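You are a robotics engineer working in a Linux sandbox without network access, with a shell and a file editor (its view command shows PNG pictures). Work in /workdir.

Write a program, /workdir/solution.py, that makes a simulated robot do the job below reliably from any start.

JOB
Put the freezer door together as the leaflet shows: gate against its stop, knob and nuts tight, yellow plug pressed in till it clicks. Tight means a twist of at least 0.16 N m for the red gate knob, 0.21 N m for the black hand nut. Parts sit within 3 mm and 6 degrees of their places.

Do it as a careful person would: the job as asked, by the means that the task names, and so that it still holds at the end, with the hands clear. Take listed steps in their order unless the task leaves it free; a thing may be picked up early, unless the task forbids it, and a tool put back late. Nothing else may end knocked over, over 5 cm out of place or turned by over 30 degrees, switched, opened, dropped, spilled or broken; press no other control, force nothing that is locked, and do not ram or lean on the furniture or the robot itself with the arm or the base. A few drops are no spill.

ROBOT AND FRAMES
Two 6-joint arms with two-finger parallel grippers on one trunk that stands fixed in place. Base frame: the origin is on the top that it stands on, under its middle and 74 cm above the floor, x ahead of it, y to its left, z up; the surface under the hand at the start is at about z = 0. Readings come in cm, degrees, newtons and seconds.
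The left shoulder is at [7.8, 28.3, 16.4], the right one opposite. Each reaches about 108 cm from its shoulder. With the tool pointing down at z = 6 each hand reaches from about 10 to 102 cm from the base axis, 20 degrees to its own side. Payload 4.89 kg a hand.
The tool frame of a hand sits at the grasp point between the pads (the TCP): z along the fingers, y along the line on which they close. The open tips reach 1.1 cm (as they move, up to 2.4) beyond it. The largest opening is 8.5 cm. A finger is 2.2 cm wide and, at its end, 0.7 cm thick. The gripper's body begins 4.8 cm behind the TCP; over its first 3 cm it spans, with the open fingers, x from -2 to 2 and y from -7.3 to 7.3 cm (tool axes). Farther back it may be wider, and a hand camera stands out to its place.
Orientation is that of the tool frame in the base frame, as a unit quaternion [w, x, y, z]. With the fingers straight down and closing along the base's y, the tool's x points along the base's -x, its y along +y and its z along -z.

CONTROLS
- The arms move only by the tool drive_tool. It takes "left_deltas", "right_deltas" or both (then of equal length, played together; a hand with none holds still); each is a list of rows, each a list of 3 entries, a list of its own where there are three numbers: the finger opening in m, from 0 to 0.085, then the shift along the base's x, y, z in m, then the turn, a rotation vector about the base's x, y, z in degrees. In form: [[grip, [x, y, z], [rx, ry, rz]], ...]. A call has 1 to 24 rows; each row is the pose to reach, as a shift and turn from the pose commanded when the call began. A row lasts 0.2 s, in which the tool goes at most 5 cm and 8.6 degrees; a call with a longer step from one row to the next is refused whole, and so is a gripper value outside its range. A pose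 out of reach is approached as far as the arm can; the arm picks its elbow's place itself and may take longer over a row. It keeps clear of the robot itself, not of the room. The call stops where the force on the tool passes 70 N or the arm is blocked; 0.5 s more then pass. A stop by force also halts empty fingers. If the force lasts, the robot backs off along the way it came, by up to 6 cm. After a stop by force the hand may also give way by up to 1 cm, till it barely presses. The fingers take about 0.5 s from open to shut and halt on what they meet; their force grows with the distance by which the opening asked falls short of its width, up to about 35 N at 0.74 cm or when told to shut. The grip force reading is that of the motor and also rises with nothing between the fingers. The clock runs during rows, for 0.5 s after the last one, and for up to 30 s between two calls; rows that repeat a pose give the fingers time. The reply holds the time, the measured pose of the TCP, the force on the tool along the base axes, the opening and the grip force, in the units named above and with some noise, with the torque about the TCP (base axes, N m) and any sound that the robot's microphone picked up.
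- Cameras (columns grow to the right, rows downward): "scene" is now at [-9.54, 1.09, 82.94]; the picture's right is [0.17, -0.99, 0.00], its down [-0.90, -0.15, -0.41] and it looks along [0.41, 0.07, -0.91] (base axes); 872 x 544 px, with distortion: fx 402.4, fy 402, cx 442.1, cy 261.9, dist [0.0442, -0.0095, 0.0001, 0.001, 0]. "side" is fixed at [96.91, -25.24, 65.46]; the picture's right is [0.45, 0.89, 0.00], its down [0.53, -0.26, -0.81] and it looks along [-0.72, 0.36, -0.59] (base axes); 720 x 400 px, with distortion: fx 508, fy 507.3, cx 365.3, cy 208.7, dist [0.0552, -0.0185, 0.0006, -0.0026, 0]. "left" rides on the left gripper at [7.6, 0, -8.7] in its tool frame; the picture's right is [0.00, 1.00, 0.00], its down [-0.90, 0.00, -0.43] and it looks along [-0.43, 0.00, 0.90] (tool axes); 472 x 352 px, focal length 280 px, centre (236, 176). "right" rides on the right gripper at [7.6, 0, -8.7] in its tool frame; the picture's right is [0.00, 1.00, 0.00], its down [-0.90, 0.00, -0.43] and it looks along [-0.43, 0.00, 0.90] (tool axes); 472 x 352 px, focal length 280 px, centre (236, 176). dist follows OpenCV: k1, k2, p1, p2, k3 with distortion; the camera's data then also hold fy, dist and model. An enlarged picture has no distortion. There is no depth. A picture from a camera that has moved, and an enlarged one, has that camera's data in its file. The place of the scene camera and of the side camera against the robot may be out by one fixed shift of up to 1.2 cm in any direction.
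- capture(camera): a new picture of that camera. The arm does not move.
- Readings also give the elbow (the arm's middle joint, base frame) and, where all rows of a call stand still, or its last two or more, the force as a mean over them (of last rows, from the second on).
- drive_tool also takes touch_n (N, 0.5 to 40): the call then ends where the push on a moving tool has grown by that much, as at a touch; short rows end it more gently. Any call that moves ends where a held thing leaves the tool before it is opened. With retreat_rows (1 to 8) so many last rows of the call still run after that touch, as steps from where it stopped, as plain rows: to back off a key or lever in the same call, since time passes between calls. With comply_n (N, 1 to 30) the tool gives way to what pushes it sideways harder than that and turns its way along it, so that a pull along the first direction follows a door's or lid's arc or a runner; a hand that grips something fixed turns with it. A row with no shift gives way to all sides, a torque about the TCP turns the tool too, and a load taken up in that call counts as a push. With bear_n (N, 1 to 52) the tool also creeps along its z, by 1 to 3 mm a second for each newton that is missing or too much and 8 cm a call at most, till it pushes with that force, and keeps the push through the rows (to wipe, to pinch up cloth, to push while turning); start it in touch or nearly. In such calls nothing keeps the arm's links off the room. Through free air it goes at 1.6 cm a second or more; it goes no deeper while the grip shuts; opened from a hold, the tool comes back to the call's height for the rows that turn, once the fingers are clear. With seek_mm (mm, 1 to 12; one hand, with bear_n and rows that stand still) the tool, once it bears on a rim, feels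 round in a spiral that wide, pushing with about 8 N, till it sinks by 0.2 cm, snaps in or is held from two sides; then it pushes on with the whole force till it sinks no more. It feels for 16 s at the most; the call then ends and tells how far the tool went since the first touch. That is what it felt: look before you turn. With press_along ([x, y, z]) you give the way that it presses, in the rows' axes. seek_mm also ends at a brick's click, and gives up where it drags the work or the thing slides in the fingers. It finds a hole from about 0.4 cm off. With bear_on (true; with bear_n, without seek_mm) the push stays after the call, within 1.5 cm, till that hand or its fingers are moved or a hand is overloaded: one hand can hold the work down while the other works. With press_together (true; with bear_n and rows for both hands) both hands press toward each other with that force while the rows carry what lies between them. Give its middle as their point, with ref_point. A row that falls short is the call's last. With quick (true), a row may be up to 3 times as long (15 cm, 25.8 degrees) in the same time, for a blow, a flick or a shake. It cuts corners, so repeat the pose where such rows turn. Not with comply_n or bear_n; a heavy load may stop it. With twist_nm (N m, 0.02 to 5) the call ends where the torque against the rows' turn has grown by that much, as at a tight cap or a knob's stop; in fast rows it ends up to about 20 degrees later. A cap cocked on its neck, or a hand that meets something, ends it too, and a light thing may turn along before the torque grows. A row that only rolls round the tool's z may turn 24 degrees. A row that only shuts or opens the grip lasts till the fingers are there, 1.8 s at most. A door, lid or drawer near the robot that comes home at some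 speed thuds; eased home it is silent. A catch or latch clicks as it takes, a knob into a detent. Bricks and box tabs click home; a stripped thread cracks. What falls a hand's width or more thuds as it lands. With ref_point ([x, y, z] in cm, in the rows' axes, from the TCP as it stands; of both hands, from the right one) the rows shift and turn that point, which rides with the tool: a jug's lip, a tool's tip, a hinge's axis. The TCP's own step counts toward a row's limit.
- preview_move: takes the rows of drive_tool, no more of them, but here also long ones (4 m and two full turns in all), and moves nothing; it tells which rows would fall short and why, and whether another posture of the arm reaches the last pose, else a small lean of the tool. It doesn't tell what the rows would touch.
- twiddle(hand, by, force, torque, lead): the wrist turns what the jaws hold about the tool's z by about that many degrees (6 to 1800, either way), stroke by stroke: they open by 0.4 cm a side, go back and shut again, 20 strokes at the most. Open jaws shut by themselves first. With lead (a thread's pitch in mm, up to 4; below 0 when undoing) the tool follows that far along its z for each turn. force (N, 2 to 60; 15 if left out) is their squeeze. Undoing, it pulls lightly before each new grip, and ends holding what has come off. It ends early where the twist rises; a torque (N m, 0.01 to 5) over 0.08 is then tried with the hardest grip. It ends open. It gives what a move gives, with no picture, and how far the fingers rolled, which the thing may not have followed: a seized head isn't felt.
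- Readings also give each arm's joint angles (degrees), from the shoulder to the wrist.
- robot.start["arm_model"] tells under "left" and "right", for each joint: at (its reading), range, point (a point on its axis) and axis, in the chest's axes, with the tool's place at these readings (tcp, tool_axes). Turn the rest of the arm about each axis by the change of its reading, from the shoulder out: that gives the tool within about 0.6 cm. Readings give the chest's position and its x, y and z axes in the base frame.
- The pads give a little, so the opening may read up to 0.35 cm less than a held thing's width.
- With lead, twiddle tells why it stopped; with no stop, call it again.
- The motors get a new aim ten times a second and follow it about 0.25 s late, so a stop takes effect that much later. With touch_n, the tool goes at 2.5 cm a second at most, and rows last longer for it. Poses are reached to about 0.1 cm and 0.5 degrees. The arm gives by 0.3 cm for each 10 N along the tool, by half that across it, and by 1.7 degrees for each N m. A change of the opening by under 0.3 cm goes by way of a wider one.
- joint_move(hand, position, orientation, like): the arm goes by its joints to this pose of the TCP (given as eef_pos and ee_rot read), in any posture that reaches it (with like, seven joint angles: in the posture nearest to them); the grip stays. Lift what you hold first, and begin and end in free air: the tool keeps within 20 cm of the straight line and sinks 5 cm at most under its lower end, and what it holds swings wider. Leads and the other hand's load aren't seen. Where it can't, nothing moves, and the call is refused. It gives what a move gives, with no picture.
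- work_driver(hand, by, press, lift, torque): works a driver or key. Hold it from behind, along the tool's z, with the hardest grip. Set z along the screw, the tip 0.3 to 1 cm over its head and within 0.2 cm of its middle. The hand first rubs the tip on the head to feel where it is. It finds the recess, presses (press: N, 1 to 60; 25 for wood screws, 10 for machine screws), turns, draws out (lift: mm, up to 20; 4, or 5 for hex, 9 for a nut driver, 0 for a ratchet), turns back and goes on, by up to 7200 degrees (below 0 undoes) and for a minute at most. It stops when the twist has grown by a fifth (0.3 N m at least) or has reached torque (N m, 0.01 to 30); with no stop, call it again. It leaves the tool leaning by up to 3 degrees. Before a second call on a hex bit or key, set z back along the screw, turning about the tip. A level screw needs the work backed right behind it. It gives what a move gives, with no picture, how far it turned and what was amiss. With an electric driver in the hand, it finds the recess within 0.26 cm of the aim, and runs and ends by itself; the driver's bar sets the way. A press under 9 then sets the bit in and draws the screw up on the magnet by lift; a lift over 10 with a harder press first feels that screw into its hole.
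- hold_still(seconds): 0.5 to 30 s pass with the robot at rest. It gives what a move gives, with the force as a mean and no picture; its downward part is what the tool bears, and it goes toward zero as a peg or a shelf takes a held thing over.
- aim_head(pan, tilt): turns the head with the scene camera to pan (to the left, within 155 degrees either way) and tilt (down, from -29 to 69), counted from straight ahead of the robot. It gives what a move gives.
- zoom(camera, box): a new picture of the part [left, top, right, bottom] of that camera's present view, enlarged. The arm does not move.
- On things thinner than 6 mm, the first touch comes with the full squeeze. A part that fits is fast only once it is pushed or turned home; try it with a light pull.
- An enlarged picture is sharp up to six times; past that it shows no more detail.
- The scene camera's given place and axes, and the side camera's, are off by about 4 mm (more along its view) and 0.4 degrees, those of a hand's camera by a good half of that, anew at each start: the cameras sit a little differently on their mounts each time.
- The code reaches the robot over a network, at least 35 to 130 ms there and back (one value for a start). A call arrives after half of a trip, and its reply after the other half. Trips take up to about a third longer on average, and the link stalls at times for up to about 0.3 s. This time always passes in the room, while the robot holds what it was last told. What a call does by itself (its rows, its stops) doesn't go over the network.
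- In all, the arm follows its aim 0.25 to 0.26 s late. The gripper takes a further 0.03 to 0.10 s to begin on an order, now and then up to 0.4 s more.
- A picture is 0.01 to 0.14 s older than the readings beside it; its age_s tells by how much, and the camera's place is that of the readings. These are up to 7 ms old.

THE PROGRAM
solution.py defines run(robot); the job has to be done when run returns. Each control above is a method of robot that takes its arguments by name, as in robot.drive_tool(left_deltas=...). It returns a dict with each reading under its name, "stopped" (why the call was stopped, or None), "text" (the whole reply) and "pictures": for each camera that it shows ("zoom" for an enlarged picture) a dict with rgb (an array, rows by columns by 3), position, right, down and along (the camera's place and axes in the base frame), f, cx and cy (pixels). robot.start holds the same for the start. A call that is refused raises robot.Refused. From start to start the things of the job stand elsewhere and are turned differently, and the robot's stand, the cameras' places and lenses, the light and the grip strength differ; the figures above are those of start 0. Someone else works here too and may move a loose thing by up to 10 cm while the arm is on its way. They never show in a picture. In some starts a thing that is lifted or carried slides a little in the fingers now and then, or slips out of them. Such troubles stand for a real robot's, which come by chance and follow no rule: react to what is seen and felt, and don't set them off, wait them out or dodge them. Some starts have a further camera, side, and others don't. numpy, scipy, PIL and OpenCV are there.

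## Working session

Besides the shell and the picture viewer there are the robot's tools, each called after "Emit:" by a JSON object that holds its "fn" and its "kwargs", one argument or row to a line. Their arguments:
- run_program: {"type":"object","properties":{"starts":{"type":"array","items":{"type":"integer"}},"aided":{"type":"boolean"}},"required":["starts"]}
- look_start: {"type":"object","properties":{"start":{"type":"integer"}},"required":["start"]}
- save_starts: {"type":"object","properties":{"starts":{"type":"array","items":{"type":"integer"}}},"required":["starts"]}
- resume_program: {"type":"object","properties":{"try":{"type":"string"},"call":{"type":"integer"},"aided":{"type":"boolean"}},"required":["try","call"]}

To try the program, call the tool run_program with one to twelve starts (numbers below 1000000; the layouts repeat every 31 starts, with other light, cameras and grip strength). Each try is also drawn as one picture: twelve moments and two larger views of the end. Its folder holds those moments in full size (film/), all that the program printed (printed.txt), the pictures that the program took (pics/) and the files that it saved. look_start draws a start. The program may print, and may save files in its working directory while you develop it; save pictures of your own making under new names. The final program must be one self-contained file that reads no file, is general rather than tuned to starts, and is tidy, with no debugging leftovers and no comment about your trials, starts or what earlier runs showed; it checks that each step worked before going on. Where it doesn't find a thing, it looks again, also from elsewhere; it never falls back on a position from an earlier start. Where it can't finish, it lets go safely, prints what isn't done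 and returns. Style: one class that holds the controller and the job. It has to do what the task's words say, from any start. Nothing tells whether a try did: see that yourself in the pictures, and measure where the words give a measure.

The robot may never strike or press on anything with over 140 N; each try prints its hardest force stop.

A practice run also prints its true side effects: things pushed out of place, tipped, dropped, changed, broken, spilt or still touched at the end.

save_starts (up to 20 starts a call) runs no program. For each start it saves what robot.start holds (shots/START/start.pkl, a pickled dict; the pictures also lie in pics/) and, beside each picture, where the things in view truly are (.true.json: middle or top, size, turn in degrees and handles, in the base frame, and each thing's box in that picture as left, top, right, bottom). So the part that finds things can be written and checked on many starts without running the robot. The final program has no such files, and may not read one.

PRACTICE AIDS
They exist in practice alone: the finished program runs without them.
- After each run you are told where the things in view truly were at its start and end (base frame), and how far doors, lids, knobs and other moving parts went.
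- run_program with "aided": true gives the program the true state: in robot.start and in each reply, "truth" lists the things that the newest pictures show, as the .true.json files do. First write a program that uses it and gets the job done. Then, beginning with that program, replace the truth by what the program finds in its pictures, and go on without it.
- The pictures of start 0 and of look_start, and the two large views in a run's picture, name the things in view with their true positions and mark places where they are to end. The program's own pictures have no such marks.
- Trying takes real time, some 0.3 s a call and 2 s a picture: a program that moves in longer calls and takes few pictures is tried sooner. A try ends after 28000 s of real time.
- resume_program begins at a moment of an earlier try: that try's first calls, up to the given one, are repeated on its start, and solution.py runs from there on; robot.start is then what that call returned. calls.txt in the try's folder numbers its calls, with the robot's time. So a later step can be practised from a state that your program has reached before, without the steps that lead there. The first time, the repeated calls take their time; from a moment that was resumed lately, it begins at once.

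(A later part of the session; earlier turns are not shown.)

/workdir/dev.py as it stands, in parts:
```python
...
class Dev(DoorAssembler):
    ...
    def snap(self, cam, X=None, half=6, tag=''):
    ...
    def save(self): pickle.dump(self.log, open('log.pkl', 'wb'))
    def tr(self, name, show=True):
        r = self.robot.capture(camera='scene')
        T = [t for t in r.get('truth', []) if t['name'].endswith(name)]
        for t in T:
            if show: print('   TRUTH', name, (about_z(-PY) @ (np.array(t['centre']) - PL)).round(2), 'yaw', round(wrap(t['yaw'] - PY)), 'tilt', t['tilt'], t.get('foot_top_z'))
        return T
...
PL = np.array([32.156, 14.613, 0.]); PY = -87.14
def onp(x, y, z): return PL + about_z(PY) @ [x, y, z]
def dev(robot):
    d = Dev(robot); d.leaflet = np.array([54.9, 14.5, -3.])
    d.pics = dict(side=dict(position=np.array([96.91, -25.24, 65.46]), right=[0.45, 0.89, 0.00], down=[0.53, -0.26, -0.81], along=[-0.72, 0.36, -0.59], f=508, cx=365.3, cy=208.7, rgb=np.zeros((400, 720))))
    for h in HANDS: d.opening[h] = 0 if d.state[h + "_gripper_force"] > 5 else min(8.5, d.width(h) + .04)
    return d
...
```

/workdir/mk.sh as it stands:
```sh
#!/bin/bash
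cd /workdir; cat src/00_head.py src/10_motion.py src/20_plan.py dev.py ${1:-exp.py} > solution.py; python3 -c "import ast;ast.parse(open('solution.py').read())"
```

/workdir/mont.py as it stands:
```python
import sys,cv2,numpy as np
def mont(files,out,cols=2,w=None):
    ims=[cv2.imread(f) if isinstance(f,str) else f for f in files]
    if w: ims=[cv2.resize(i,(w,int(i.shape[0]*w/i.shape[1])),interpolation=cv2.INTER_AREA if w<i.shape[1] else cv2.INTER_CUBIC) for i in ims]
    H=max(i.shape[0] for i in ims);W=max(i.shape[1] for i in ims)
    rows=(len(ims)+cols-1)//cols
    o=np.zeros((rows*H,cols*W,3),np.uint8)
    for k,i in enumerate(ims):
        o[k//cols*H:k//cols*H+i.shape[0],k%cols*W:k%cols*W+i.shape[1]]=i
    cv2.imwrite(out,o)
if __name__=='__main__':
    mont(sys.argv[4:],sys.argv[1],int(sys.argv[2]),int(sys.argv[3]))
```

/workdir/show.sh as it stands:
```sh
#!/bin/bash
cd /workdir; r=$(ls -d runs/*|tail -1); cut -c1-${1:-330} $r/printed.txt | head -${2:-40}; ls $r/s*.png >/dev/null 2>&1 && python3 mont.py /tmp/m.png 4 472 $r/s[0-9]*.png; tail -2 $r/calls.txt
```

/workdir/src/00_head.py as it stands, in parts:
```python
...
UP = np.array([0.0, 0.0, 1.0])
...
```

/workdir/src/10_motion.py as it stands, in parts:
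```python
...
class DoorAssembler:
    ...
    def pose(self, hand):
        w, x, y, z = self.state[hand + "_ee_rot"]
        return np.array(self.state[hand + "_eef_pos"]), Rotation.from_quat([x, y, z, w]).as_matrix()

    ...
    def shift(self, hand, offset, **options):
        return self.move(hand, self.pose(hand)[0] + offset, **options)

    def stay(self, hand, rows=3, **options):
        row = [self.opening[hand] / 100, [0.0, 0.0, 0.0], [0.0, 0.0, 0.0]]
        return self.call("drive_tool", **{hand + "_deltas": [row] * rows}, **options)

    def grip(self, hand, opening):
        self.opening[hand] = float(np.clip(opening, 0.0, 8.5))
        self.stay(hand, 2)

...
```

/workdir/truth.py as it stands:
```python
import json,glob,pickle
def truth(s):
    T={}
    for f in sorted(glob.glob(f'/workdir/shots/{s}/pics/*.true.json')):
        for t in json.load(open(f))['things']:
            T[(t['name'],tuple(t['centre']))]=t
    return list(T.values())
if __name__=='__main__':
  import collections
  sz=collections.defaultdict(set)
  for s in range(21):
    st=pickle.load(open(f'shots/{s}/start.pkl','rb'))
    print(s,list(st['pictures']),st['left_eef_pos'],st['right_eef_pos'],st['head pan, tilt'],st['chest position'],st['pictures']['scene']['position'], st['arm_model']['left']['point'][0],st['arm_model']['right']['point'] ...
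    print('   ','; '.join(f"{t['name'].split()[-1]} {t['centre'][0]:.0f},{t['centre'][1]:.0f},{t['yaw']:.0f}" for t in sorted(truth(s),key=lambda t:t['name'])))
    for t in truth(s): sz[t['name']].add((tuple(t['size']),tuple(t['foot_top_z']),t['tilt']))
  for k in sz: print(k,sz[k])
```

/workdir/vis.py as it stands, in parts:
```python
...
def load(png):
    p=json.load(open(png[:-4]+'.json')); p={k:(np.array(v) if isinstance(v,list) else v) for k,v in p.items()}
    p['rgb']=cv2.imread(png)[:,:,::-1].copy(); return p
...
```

View /tmp/m.png

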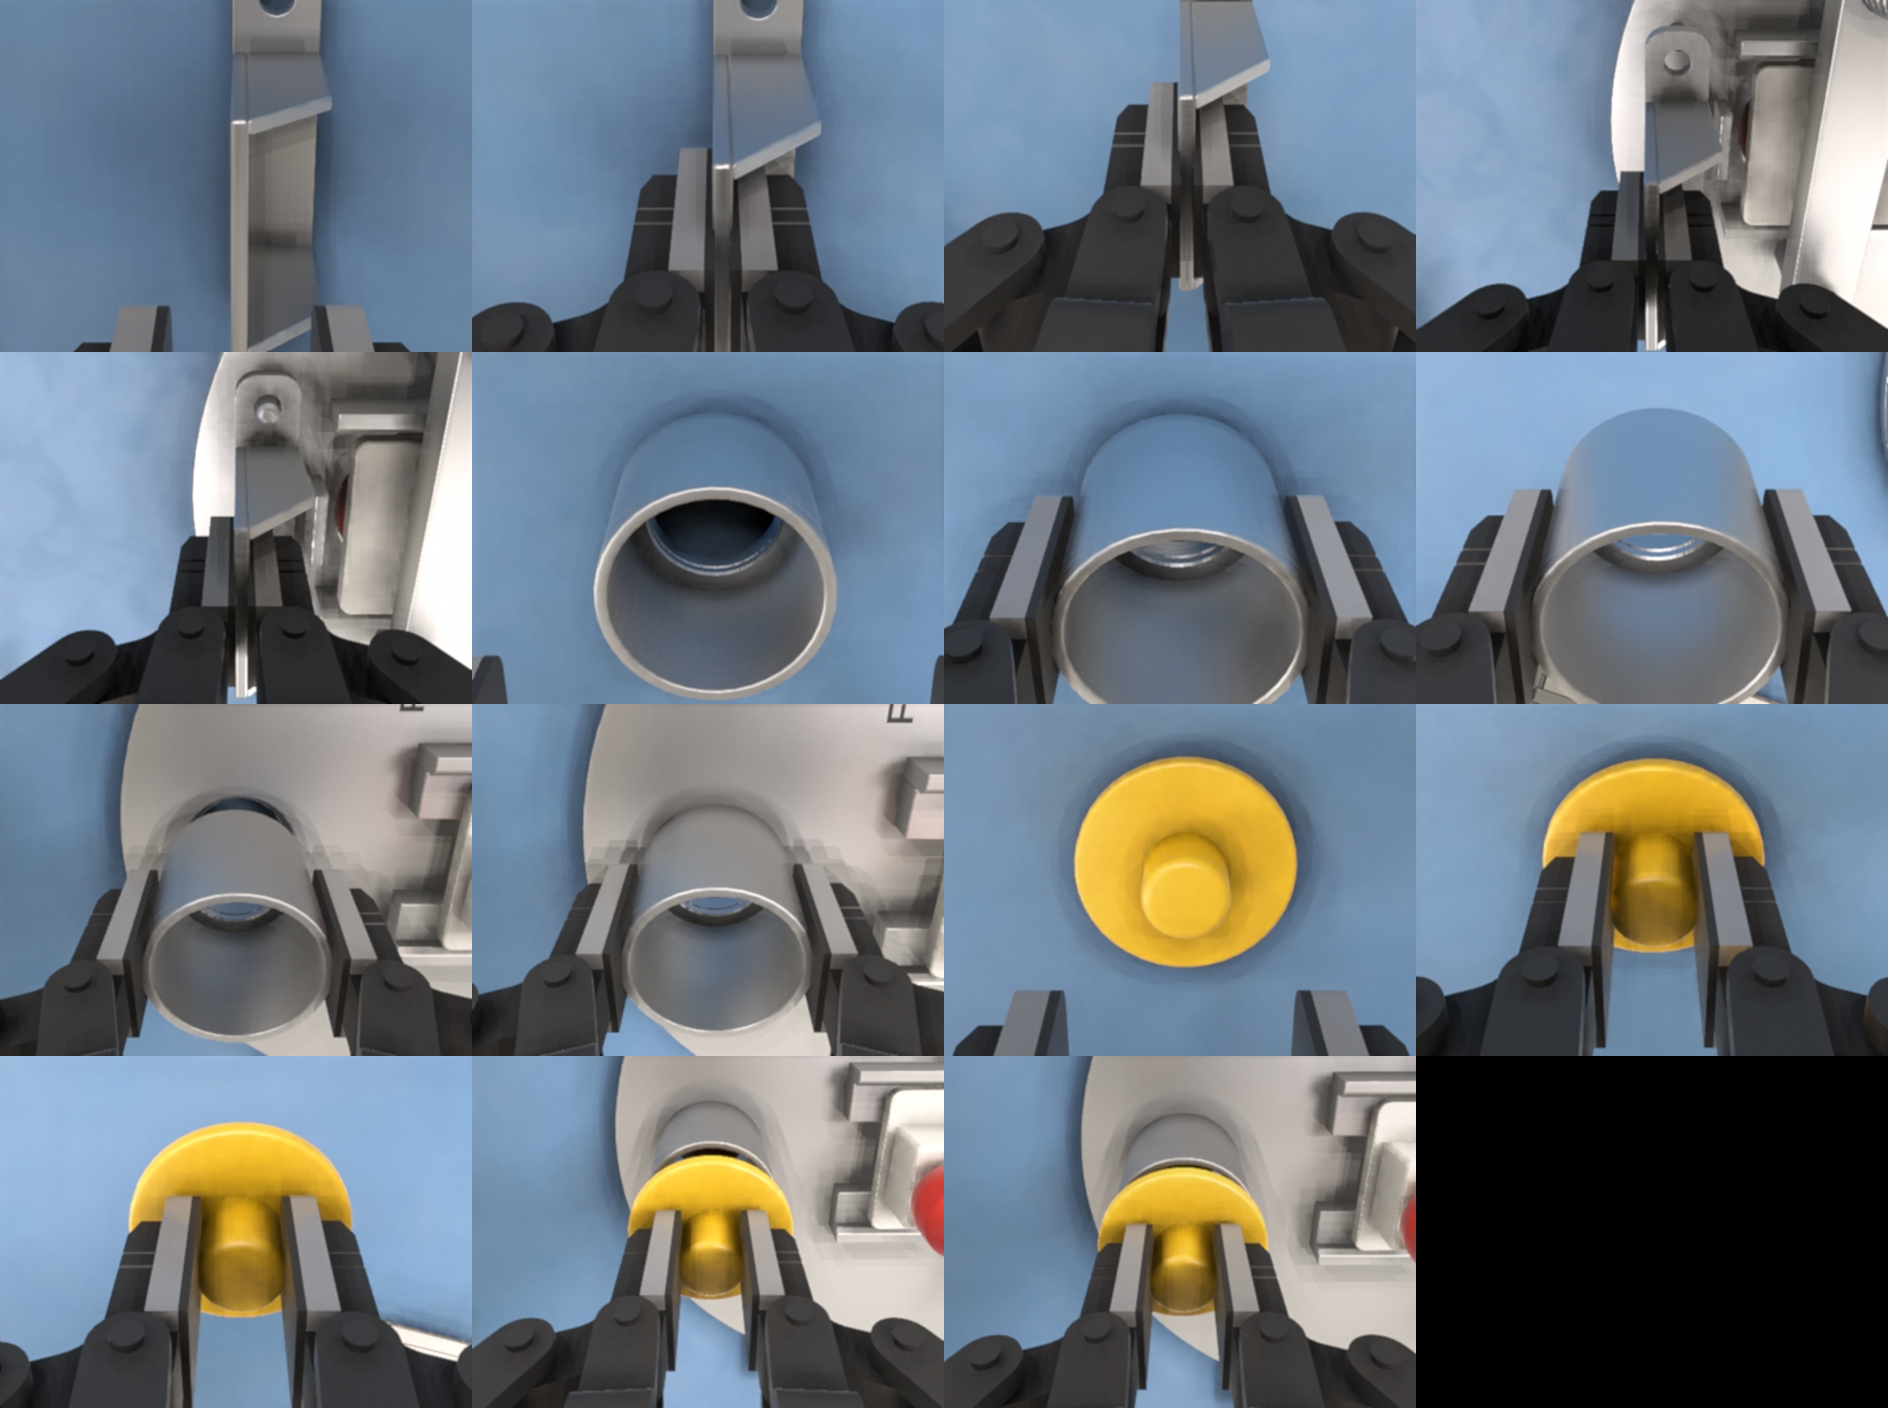

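```bash
cd /workdir && cat > exp.py <<'EOF'
def run(robot):
    global PL, PY
    d = dev(robot); h = 'right'; t0 = time.time(); PL = PL + [-.08, .02, 0]; PY -= .4; z = 3.61
    r = d.stay(h, 3, bear_n=8, seek_mm=4); print(d.pose(h)[0][2] - z); d.tr('plug')
    for f in (12, 18, 25, 32, 40):
        r = d.stay(h, 6, bear_n=f); print(d.pose(h)[0][2] - z, [k for k in r if not k.startswith(('left', 'right'))]); d.tr('plug')
        if 'click' in r['text']: break
    print(r['text'][-200:])
    d.shift(h, .3 * UP, step=.1, touch_n=6); d.tr('plug'); d.tr('neck')
    d.grip(h, 3); d.shift(h, 8 * UP); d.snap(h, onp(0, 0, 3), 30, 'end'); d.snap('side', onp(0, 0, 3), 16, 'end')
    d.save(); print(time.time() - t0)
EOF
./mk.sh
```

```text
(no output)
```

Emit:
{"fn": "resume_program", "kwargs": {
  "try": "020_start0",
  "call": 319,
  "aided": true
}}

```text
start 0: the program ran to its end; ended at 540 s after 19 calls; force stops 0; side effects: none; picture: runs/021_start0/film.png
truly, at the start (base frame, cm): round steel door plate middle [32.1, 15.8, 4.0], turned -87.0 degrees; red port seal middle [7.3, 22.4, 0.8], turned -99.0 degrees; white slide gate middle [23.0, 38.2, 1.8], turned 171.0 degrees; pressure bar middle [12.8, -28.2, 0.6], turned -139.0 degrees; gate spring middle [15.5, -2.8, 1.0], turned -152.0 degrees; gate spring middle [15.4, 4.8, 1.0], turned 130.0 degrees; steel chute middle [38.2, 42.6, 2.5], turned 39.0 degrees; steel filler neck middle [40.5, -4.5, 2.4], turned 56.0 degrees; black hand nut middle [29.4, -8.4, 0.9], turned -106.0 degrees; black hand nut middle [34.8, -21.7, 0.9], turned 70.0 degrees; red gate knob middle [35.5, 34.7, 1.5], turned -7.0 degrees; yellow filler plug middle [44.4, -17.2, 1.4], turned -42.0 degrees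; door leaflet middle [64.5, 14.0, 13.3], turned -90.0 degrees; glove carton middle [68.0, 61.0, 6.0], turned -95.0 degrees
truly, at the end (base frame, cm): round steel door plate middle [32.0, 15.8, 4.0], turned -88.0 degrees; red port seal middle [27.2, 14.5, 1.8], turned 76.0 degrees; white slide gate middle [29.2, 14.5, 4.4], turned -87.0 degrees; pressure bar middle [27.3, 14.4, 3.8], turned -88.0 degrees; gate spring middle [27.1, 19.8, 5.4], turned -88.0 degrees; gate spring middle [27.4, 9.2, 5.4], turned -177.0 degrees; steel chute middle [22.3, 14.2, 4.2], turned -88.0 degrees; steel filler neck middle [40.2, 15.0, 3.5], turned 125.0 degrees; black hand nut middle [27.5, 9.1, 7.3], turned -71.0 degrees; black hand nut middle [34.8, -21.7, 0.9], turned 70.0 degrees; red gate knob middle [32.4, 14.6, 6.7], turned 35.0 degrees; yellow filler plug middle [40.2, 15.0, 6.6], turned 33.0 degrees; door leaflet middle [64.5, 14.0, 13.3], turned -90.0 degrees
 8.82] yaw92.3 [-0.8  0.1] F [0.7, 0.4, 0.6] M [0.0, 0.0, -0.03] w 1.75 34.9 the right tool went since the first touch: [-0.05, -0.15, -0.65] | heard: snap | stopped in row 3: it sank and bears again, or is held from two sides
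5.210000000000001
   TRUTH plug [-0.02  8.13  6.6 ] yaw 121 tilt 0 [5.2, 7.9]
drive r {'bear_n': 12} t528 [40.24, 15.0, 8.82] yaw92.3 [-0.8  0.1] F [-2.6, -2.5, 10.9] M [-0.08, 0.09, 0.0] w 1.75 34.7 
5.210000000000001 ['stopped', 'text', 'time_s', 'chest position', 'chest axes', 'head pan, tilt', 'truth', 'pictures']
   TRUTH plug [-0.02  8.13  6.6 ] yaw 121 tilt 0 [5.2, 7.9]
drive r {'bear_n': 18} t530 [40.24, 15.0, 8.82] yaw92.3 [-0.7  0.1] F [-4.0, -4.7, 18.1] M [-0.14, 0.14, 0.02] w 1.75 34.7 
5.210000000000001 ['stopped', 'text', 'time_s', 'chest position', 'chest axes', 'head pan, tilt', 'truth', 'pictures']
   TRUTH plug [-0.02  8.13  6.6 ] yaw 121 tilt 0 [5.2, 7.9]
drive r {'bear_n': 25} t532 [40.24, 15.0, 8.82] yaw92.3 [-0.7  0.1] F [-4.5, -5.6, 25.3] M [-0.15, 0.18, -0.03] w 1.75 34.6 
5.210000000000001 ['stopped', 'text', 'time_s', 'chest position', 'chest axes', 'head pan, tilt', 'truth', 'pictures']
   TRUTH plug [-0.02  8.13  6.6 ] yaw 121 tilt 0 [5.2, 7.9]
drive r {'bear_n': 32} t534 [40.23, 15.02, 8.74] yaw92.3 [-0.6 -0. ] F [-4.8, -7.4, 31.6] M [-0.17, 0.15, 0.03] w 1.75 34.6 
5.130000000000001 ['stopped', 'text', 'time_s', 'chest position', 'chest axes', 'head pan, tilt', 'truth', 'pictures']
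   TRUTH plug [-0.02  8.13  6.6 ] yaw 121 tilt 0 [5.2, 7.9]
drive r {'bear_n': 40} t536 [40.24, 15.02, 8.72] yaw92.3 [-0.6 -0. ] F [-7.9, -9.3, 40.4] M [-0.21, 0.2, 0.03] w 1.75 35.3 
5.110000000000001 ['stopped', 'text', 'time_s', 'chest position', 'chest axes', 'head pan, tilt', 'truth', 'pictures']
   TRUTH plug [-0.02  8.13  6.6 ] yaw 121 tilt 0 [5.2, 7.9]
joints allow a turn about the tool's z of: [220.0, -130.0]
chest position: [-0.01, 0.01, 16.4]
chest axes: [[1.0, 0.0, 0.0005], [0.0, 1.0, 0.0002], [-0.0005, -0.0002, 1.0]]
head pan, tilt: [9.6, 65.5]
drive r {'touch_n': 6} t537 [40.24, 15.02, 8.72] yaw92.3 [-0.6 -0. ] F [-6.9, -7.2, 32.1] M [-0.14, 0.14, 0.03] w 1.75 34.7 
   TRUTH plug [-0.02  8.13  6.6 ] yaw 121 tilt 0 [5.2, 7.9]
   TRUTH neck [-0.02  8.13  3.5 ] yaw -147 tilt 0 [1.1, 5.9]
drive r  t539 [40.24, 15.02, 8.72] yaw92.3 [-0.7  0.1] F [0.0, -0.8, 0.3] M [-0.01, 0.0, -0.01] w 3.03 0.1 
drive r  t540 [40.14, 14.88, 15.37] yaw92.2 [-0.7  0.1] F [1.2, 0.3, 0.1] M [0.0, -0.04, 0.0] w 3.03 0.0 
69.44091176986694
```

```bash
cd /workdir; ./show.sh 400 6; python3 mont.py /tmp/m.png 2 800 $(ls -d runs/*|tail -1)/s0*.png
```

```text
drive r {'bear_n': 8, 'seek_mm': 4} t526 [40.24, 15.0, 8.82] yaw92.3 [-0.8  0.1] F [0.7, 0.4, 0.6] M [0.0, 0.0, -0.03] w 1.75 34.9 the right tool went since the first touch: [-0.05, -0.15, -0.65] | heard: snap | stopped in row 3: it sank and bears again, or is held from two sides
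5.210000000000001
   TRUTH plug [-0.02  8.13  6.6 ] yaw 121 tilt 0 [5.2, 7.9]
drive r {'bear_n': 12} t528 [40.24, 15.0, 8.82] yaw92.3 [-0.8  0.1] F [-2.6, -2.5, 10.9] M [-0.08, 0.09, 0.0] w 1.75 34.7 
5.210000000000001 ['stopped', 'text', 'time_s', 'chest position', 'chest axes', 'head pan, tilt', 'truth', 'pictures']
   TRUTH plug [-0.02  8.13  6.6 ] yaw 121 tilt 0 [5.2, 7.9]
337 539.9 s zoom
338 540.0 s zoom
```

View /tmp/m.png

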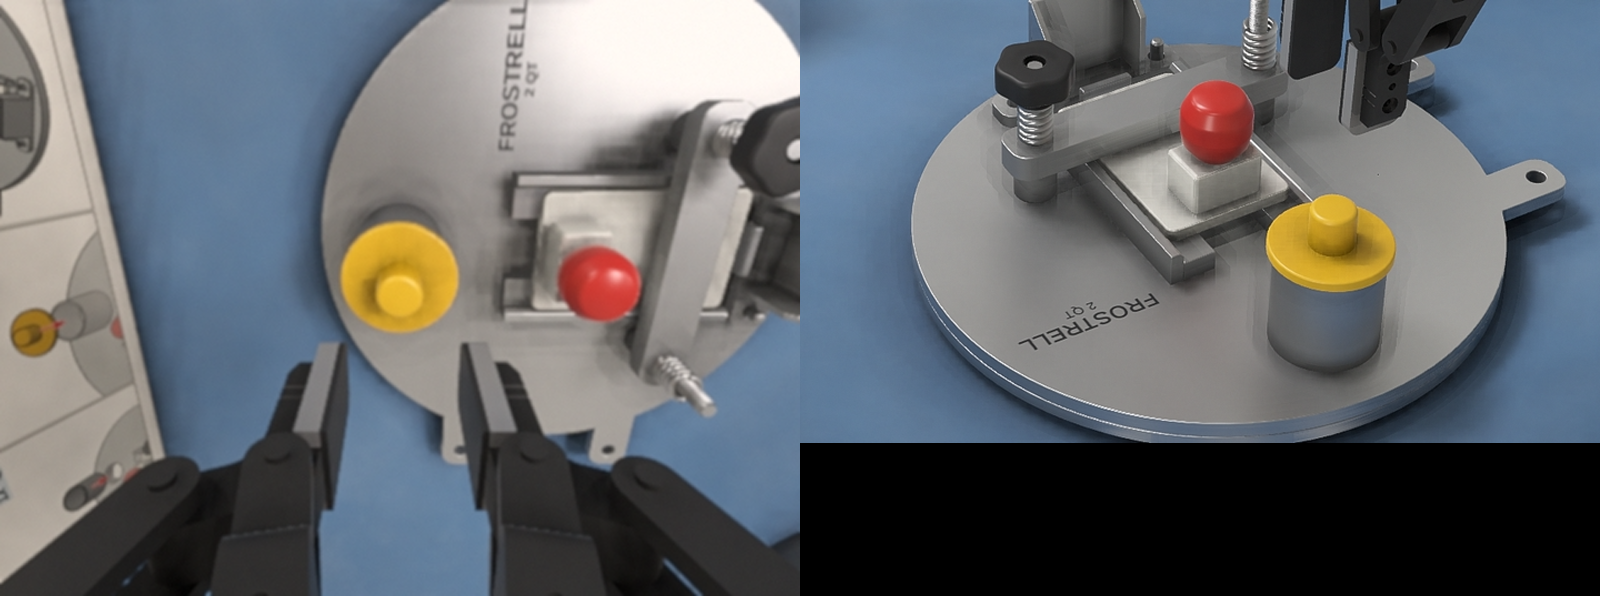

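```bash
cd /workdir
python3 mont.py /tmp/m.png 4 490 shots/{1,2,3,4,5,6,7,8,9,10,11,12,18,19,20}/pics/000_scene.png $(ls runs/018_start0/pics/*scene.png | tail -1); python3 -c "
from truth import truth
for s in range(21): print(s,[(t['name'].split()[-1],t['centre'][:2],t['yaw']) for t in truth(s) if t['name'].split()[-1] in('carton','leaflet','plate')])"
```

```text
0 [('plate', [32.1, 15.8], -87.0), ('leaflet', [64.5, 14.0], -90.0), ('carton', [68.0, 61.0], -95.0)]
1 [('plate', [30.5, -2.2], -89.0), ('leaflet', [63.1, -2.5], -90.0), ('carton', [68.0, 46.0], -95.0)]
2 [('plate', [29.5, 3.6], -2.0)]
3 [('plate', [29.6, -6.1], -95.0), ('leaflet', [57.7, -15.0], -93.0)]
4 [('plate', [24.4, 2.1], 179.0), ('leaflet', [62.3, 4.7], -95.0)]
5 [('plate', [30.5, -0.7], 9.0), ('leaflet', [62.3, -11.4], -90.0)]
6 [('plate', [34.3, -4.0], -86.0), ('leaflet', [63.8, -3.4], -85.0), ('carton', [68.0, 46.0], -95.0)]
7 [('plate', [30.6, 4.5], -89.0), ('leaflet', [61.8, 3.0], -99.0), ('carton', [68.0, 51.0], -95.0)]
8 [('plate', [29.2, 1.4], -91.0), ('leaflet', [61.9, -9.4], -83.0)]
9 [('plate', [30.0, -4.8], -90.0), ('leaflet', [63.5, -6.5], -90.0)]
10 [('plate', [37.4, 4.9], 83.0), ('leaflet', [65.1, 1.5], -88.0)]
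11 [('plate', [26.2, -5.8], 180.0), ('leaflet', [62.7, -9.9], -85.0)]
12 [('plate', [28.8, -5.9], -90.0), ('leaflet', [58.1, -4.1], -85.0)]
13 [('plate', [28.2, -5.3], 93.0), ('leaflet', [57.9, 1.4], -83.0), ('carton', [63.0, 41.0], -95.0)]
14 [('plate', [33.1, -6.0], -85.0), ('leaflet', [64.0, -18.2], -90.0)]
15 [('plate', [30.0, 5.2], -90.0), ('leaflet', [62.5, 0.3], -88.0), ('carton', [68.0, 51.0], -95.0)]
16 [('plate', [28.6, 11.3], -97.0), ('carton', [68.0, 56.0], -95.0), ('leaflet', [59.9, 15.8], -89.0)]
17 [('plate', [25.5, 3.3], -93.0), ('leaflet', [62.9, 12.0], -95.0)]
18 [('plate', [25.0, -3.6], -90.0), ('leaflet', [55.5, -7.8], -99.0), ('carton', [63.0, 46.0], -95.0)]
19 [('plate', [25.0, 5.2], -90.0), ('leaflet', [58.2, 11.0], -84.0), ('carton', [63.0, 51.0], -95.0)]
20 [('plate', [29.3, 0.1], -92.0), ('leaflet', [62.8, -6.5], -91.0)]
```

View /tmp/m.png

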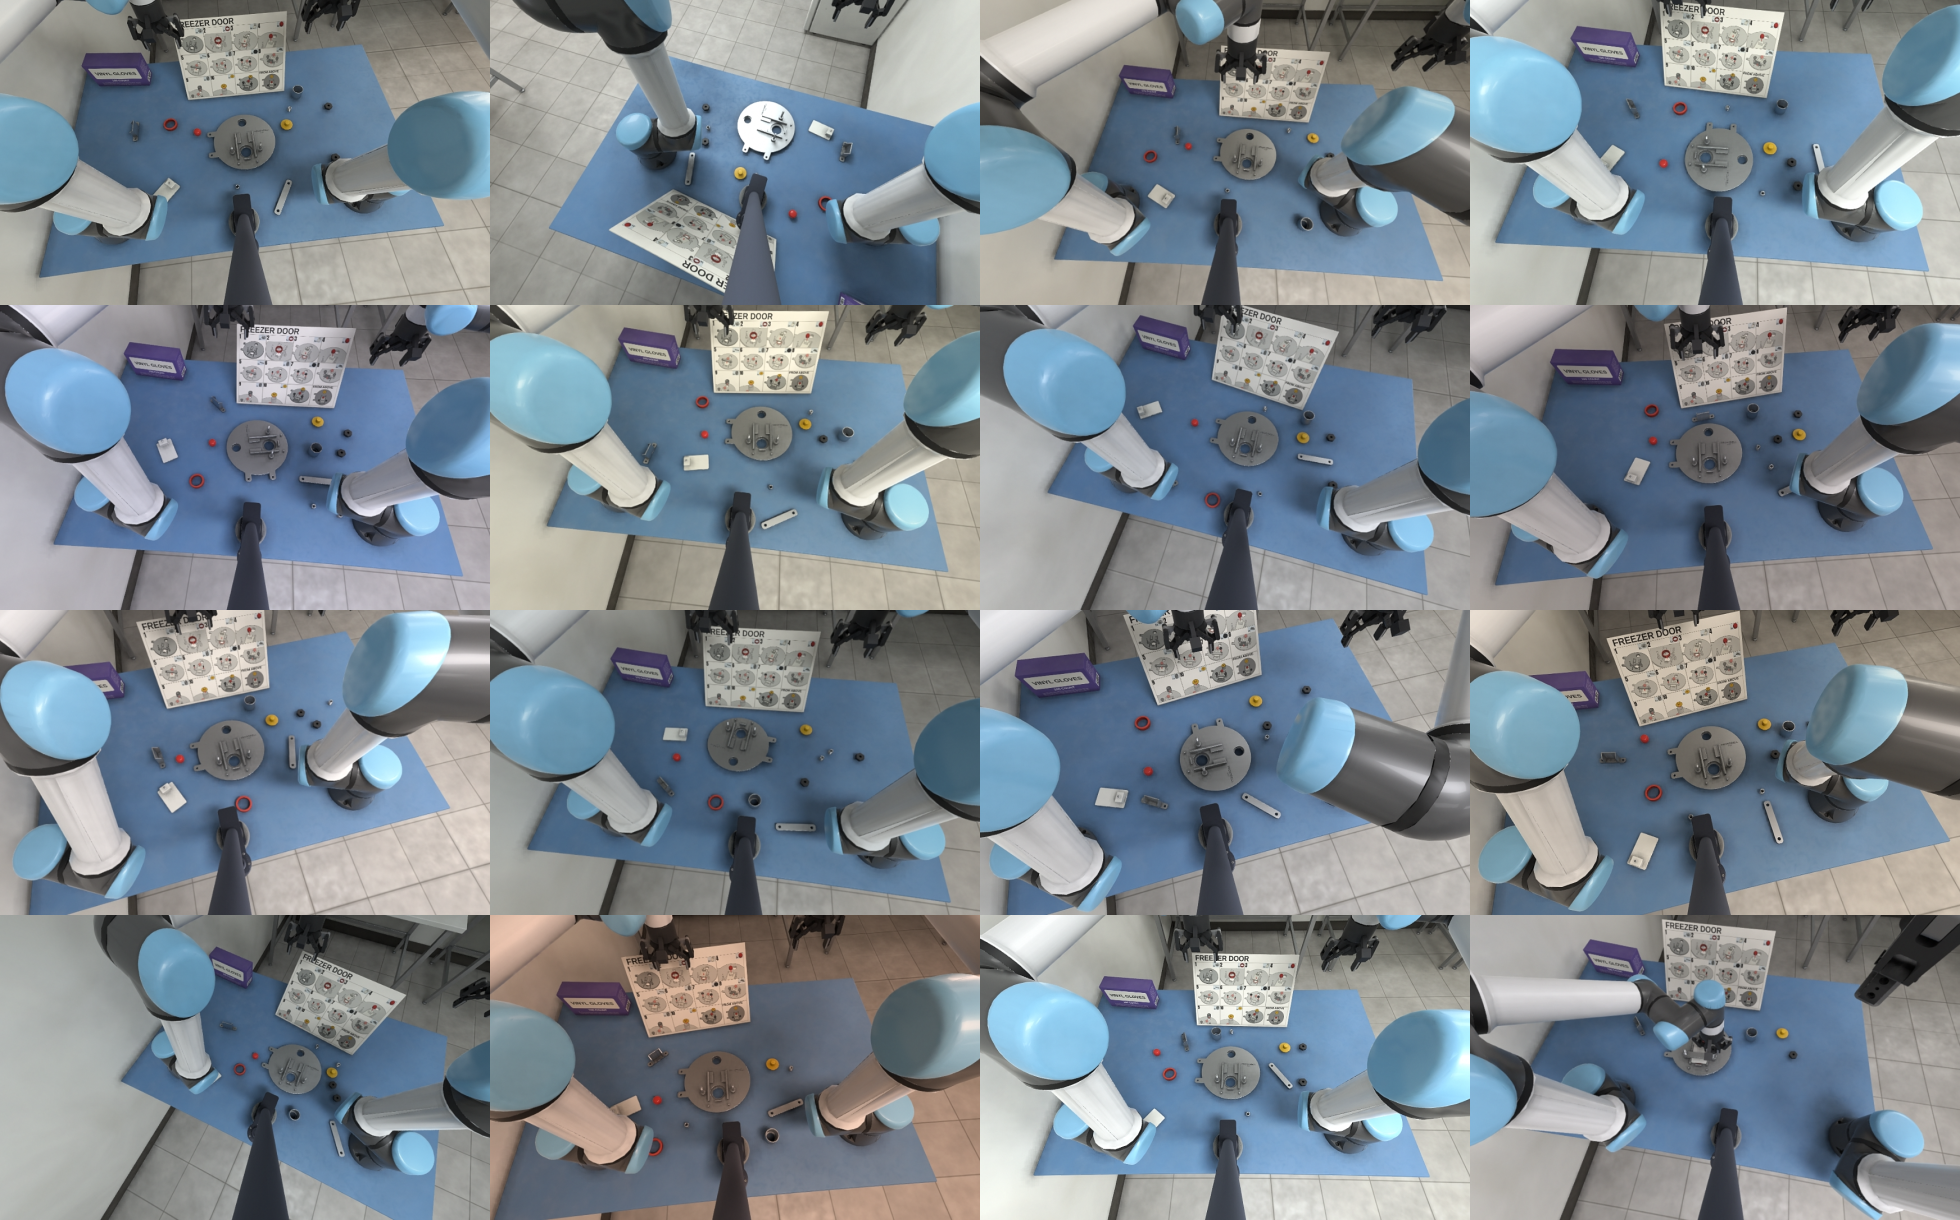

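```bash
cd /workdir && python3 - <<'EOF'
import json,glob
for f in sorted(glob.glob('runs/001_start0/pics/00[0-3]_[sz]*.json'))[:5]:
    d=json.load(open(f)); print(f,{k:v for k,v in d.items() if k not in('things',)})
from truth import truth
for t in truth(0): print(t['name'],t['size'],t.get('foot_top_z'))
EOF
python3 mont.py /tmp/m.png 4 472 $(python3 -c "
import glob;f=sorted(glob.glob('runs/005_start0/pics/*zoom.png'));print(*f[14:66:3][:16])")
```

```text
runs/001_start0/pics/000_scene.json {'position': [-9.54, 1.09, 82.94], 'right': [0.1674, -0.9859, 0.0], 'down': [-0.8974, -0.1524, -0.4141], 'along': [0.4083, 0.0693, -0.9102], 'f': 402.4, 'cx': 442.1, 'cy': 261.9, 'fy': 402.0, 'dist': [0.0442, -0.0095, 0.0001, 0.001, 0], 'model': 'radial', 'age_s': 0.115}
runs/001_start0/pics/000_side.json {'position': [96.91, -25.24, 65.46], 'right': [0.4502, 0.8929, 0.0], 'down': [0.5254, -0.2649, -0.8085], 'along': [-0.7219, 0.364, -0.5885], 'f': 508.0, 'cx': 365.3, 'cy': 208.7, 'fy': 507.3, 'dist': [0.0552, -0.0185, 0.0006, -0.0026, 0], 'model': 'radial', 'age_s': 0.116}
runs/001_start0/pics/001_zoom.json {'position': [-9.54, 1.1, 82.94], 'right': [0.1674, -0.9859, 0.0], 'down': [-0.8974, -0.1524, -0.4141], 'along': [0.4083, 0.0693, -0.9102], 'f': 1316.1, 'cx': 426.8, 'cy': 827.7, 'age_s': 0.119}
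runs/001_start0/pics/002_zoom.json {'position': [-9.54, 1.09, 82.94], 'right': [0.1674, -0.9859, 0.0], 'down': [-0.8974, -0.1524, -0.4141], 'along': [0.4083, 0.0693, -0.9102], 'f': 2992.5, 'cx': 783.9, 'cy': 1739.7, 'age_s': 0.106}
runs/001_start0/pics/003_zoom.json {'position': [-9.54, 1.09, 82.94], 'right': [0.1674, -0.9859, 0.0], 'down': [-0.8974, -0.1524, -0.4141], 'along': [0.4083, 0.0693, -0.9102], 'f': 2795.7, 'cx': 106.8, 'cy': 1591.7, 'age_s': 0.117}
round steel door plate [26.2, 23.8, 8.0] [0.0, 8.0]
red port seal [5.3, 5.3, 1.6] [0.0, 1.6]
white slide gate [5.8, 9.2, 3.6] [0.0, 3.6]
pressure bar [13.2, 2.2, 1.2] [0.0, 1.2]
gate spring [1.5, 1.4, 2.0] [0.0, 2.0]
gate spring [1.5, 1.4, 2.0] [0.0, 2.0]
steel chute [8.8, 1.8, 5.0] [0.0, 5.0]
steel filler neck [4.3, 4.3, 4.8] [0.0, 4.9]
black hand nut [3.2, 3.2, 1.8] [0.0, 1.8]
black hand nut [3.2, 3.2, 1.8] [0.0, 1.8]
red gate knob [2.9, 2.9, 2.9] [0.0, 2.9]
yellow filler plug [4.8, 4.8, 2.7] [0.0, 2.7]
door leaflet [42.0, 19.3, 26.5] [0.0, 26.5]
glove carton [22.0, 7.0, 12.0] [0.0, 12.0]
```

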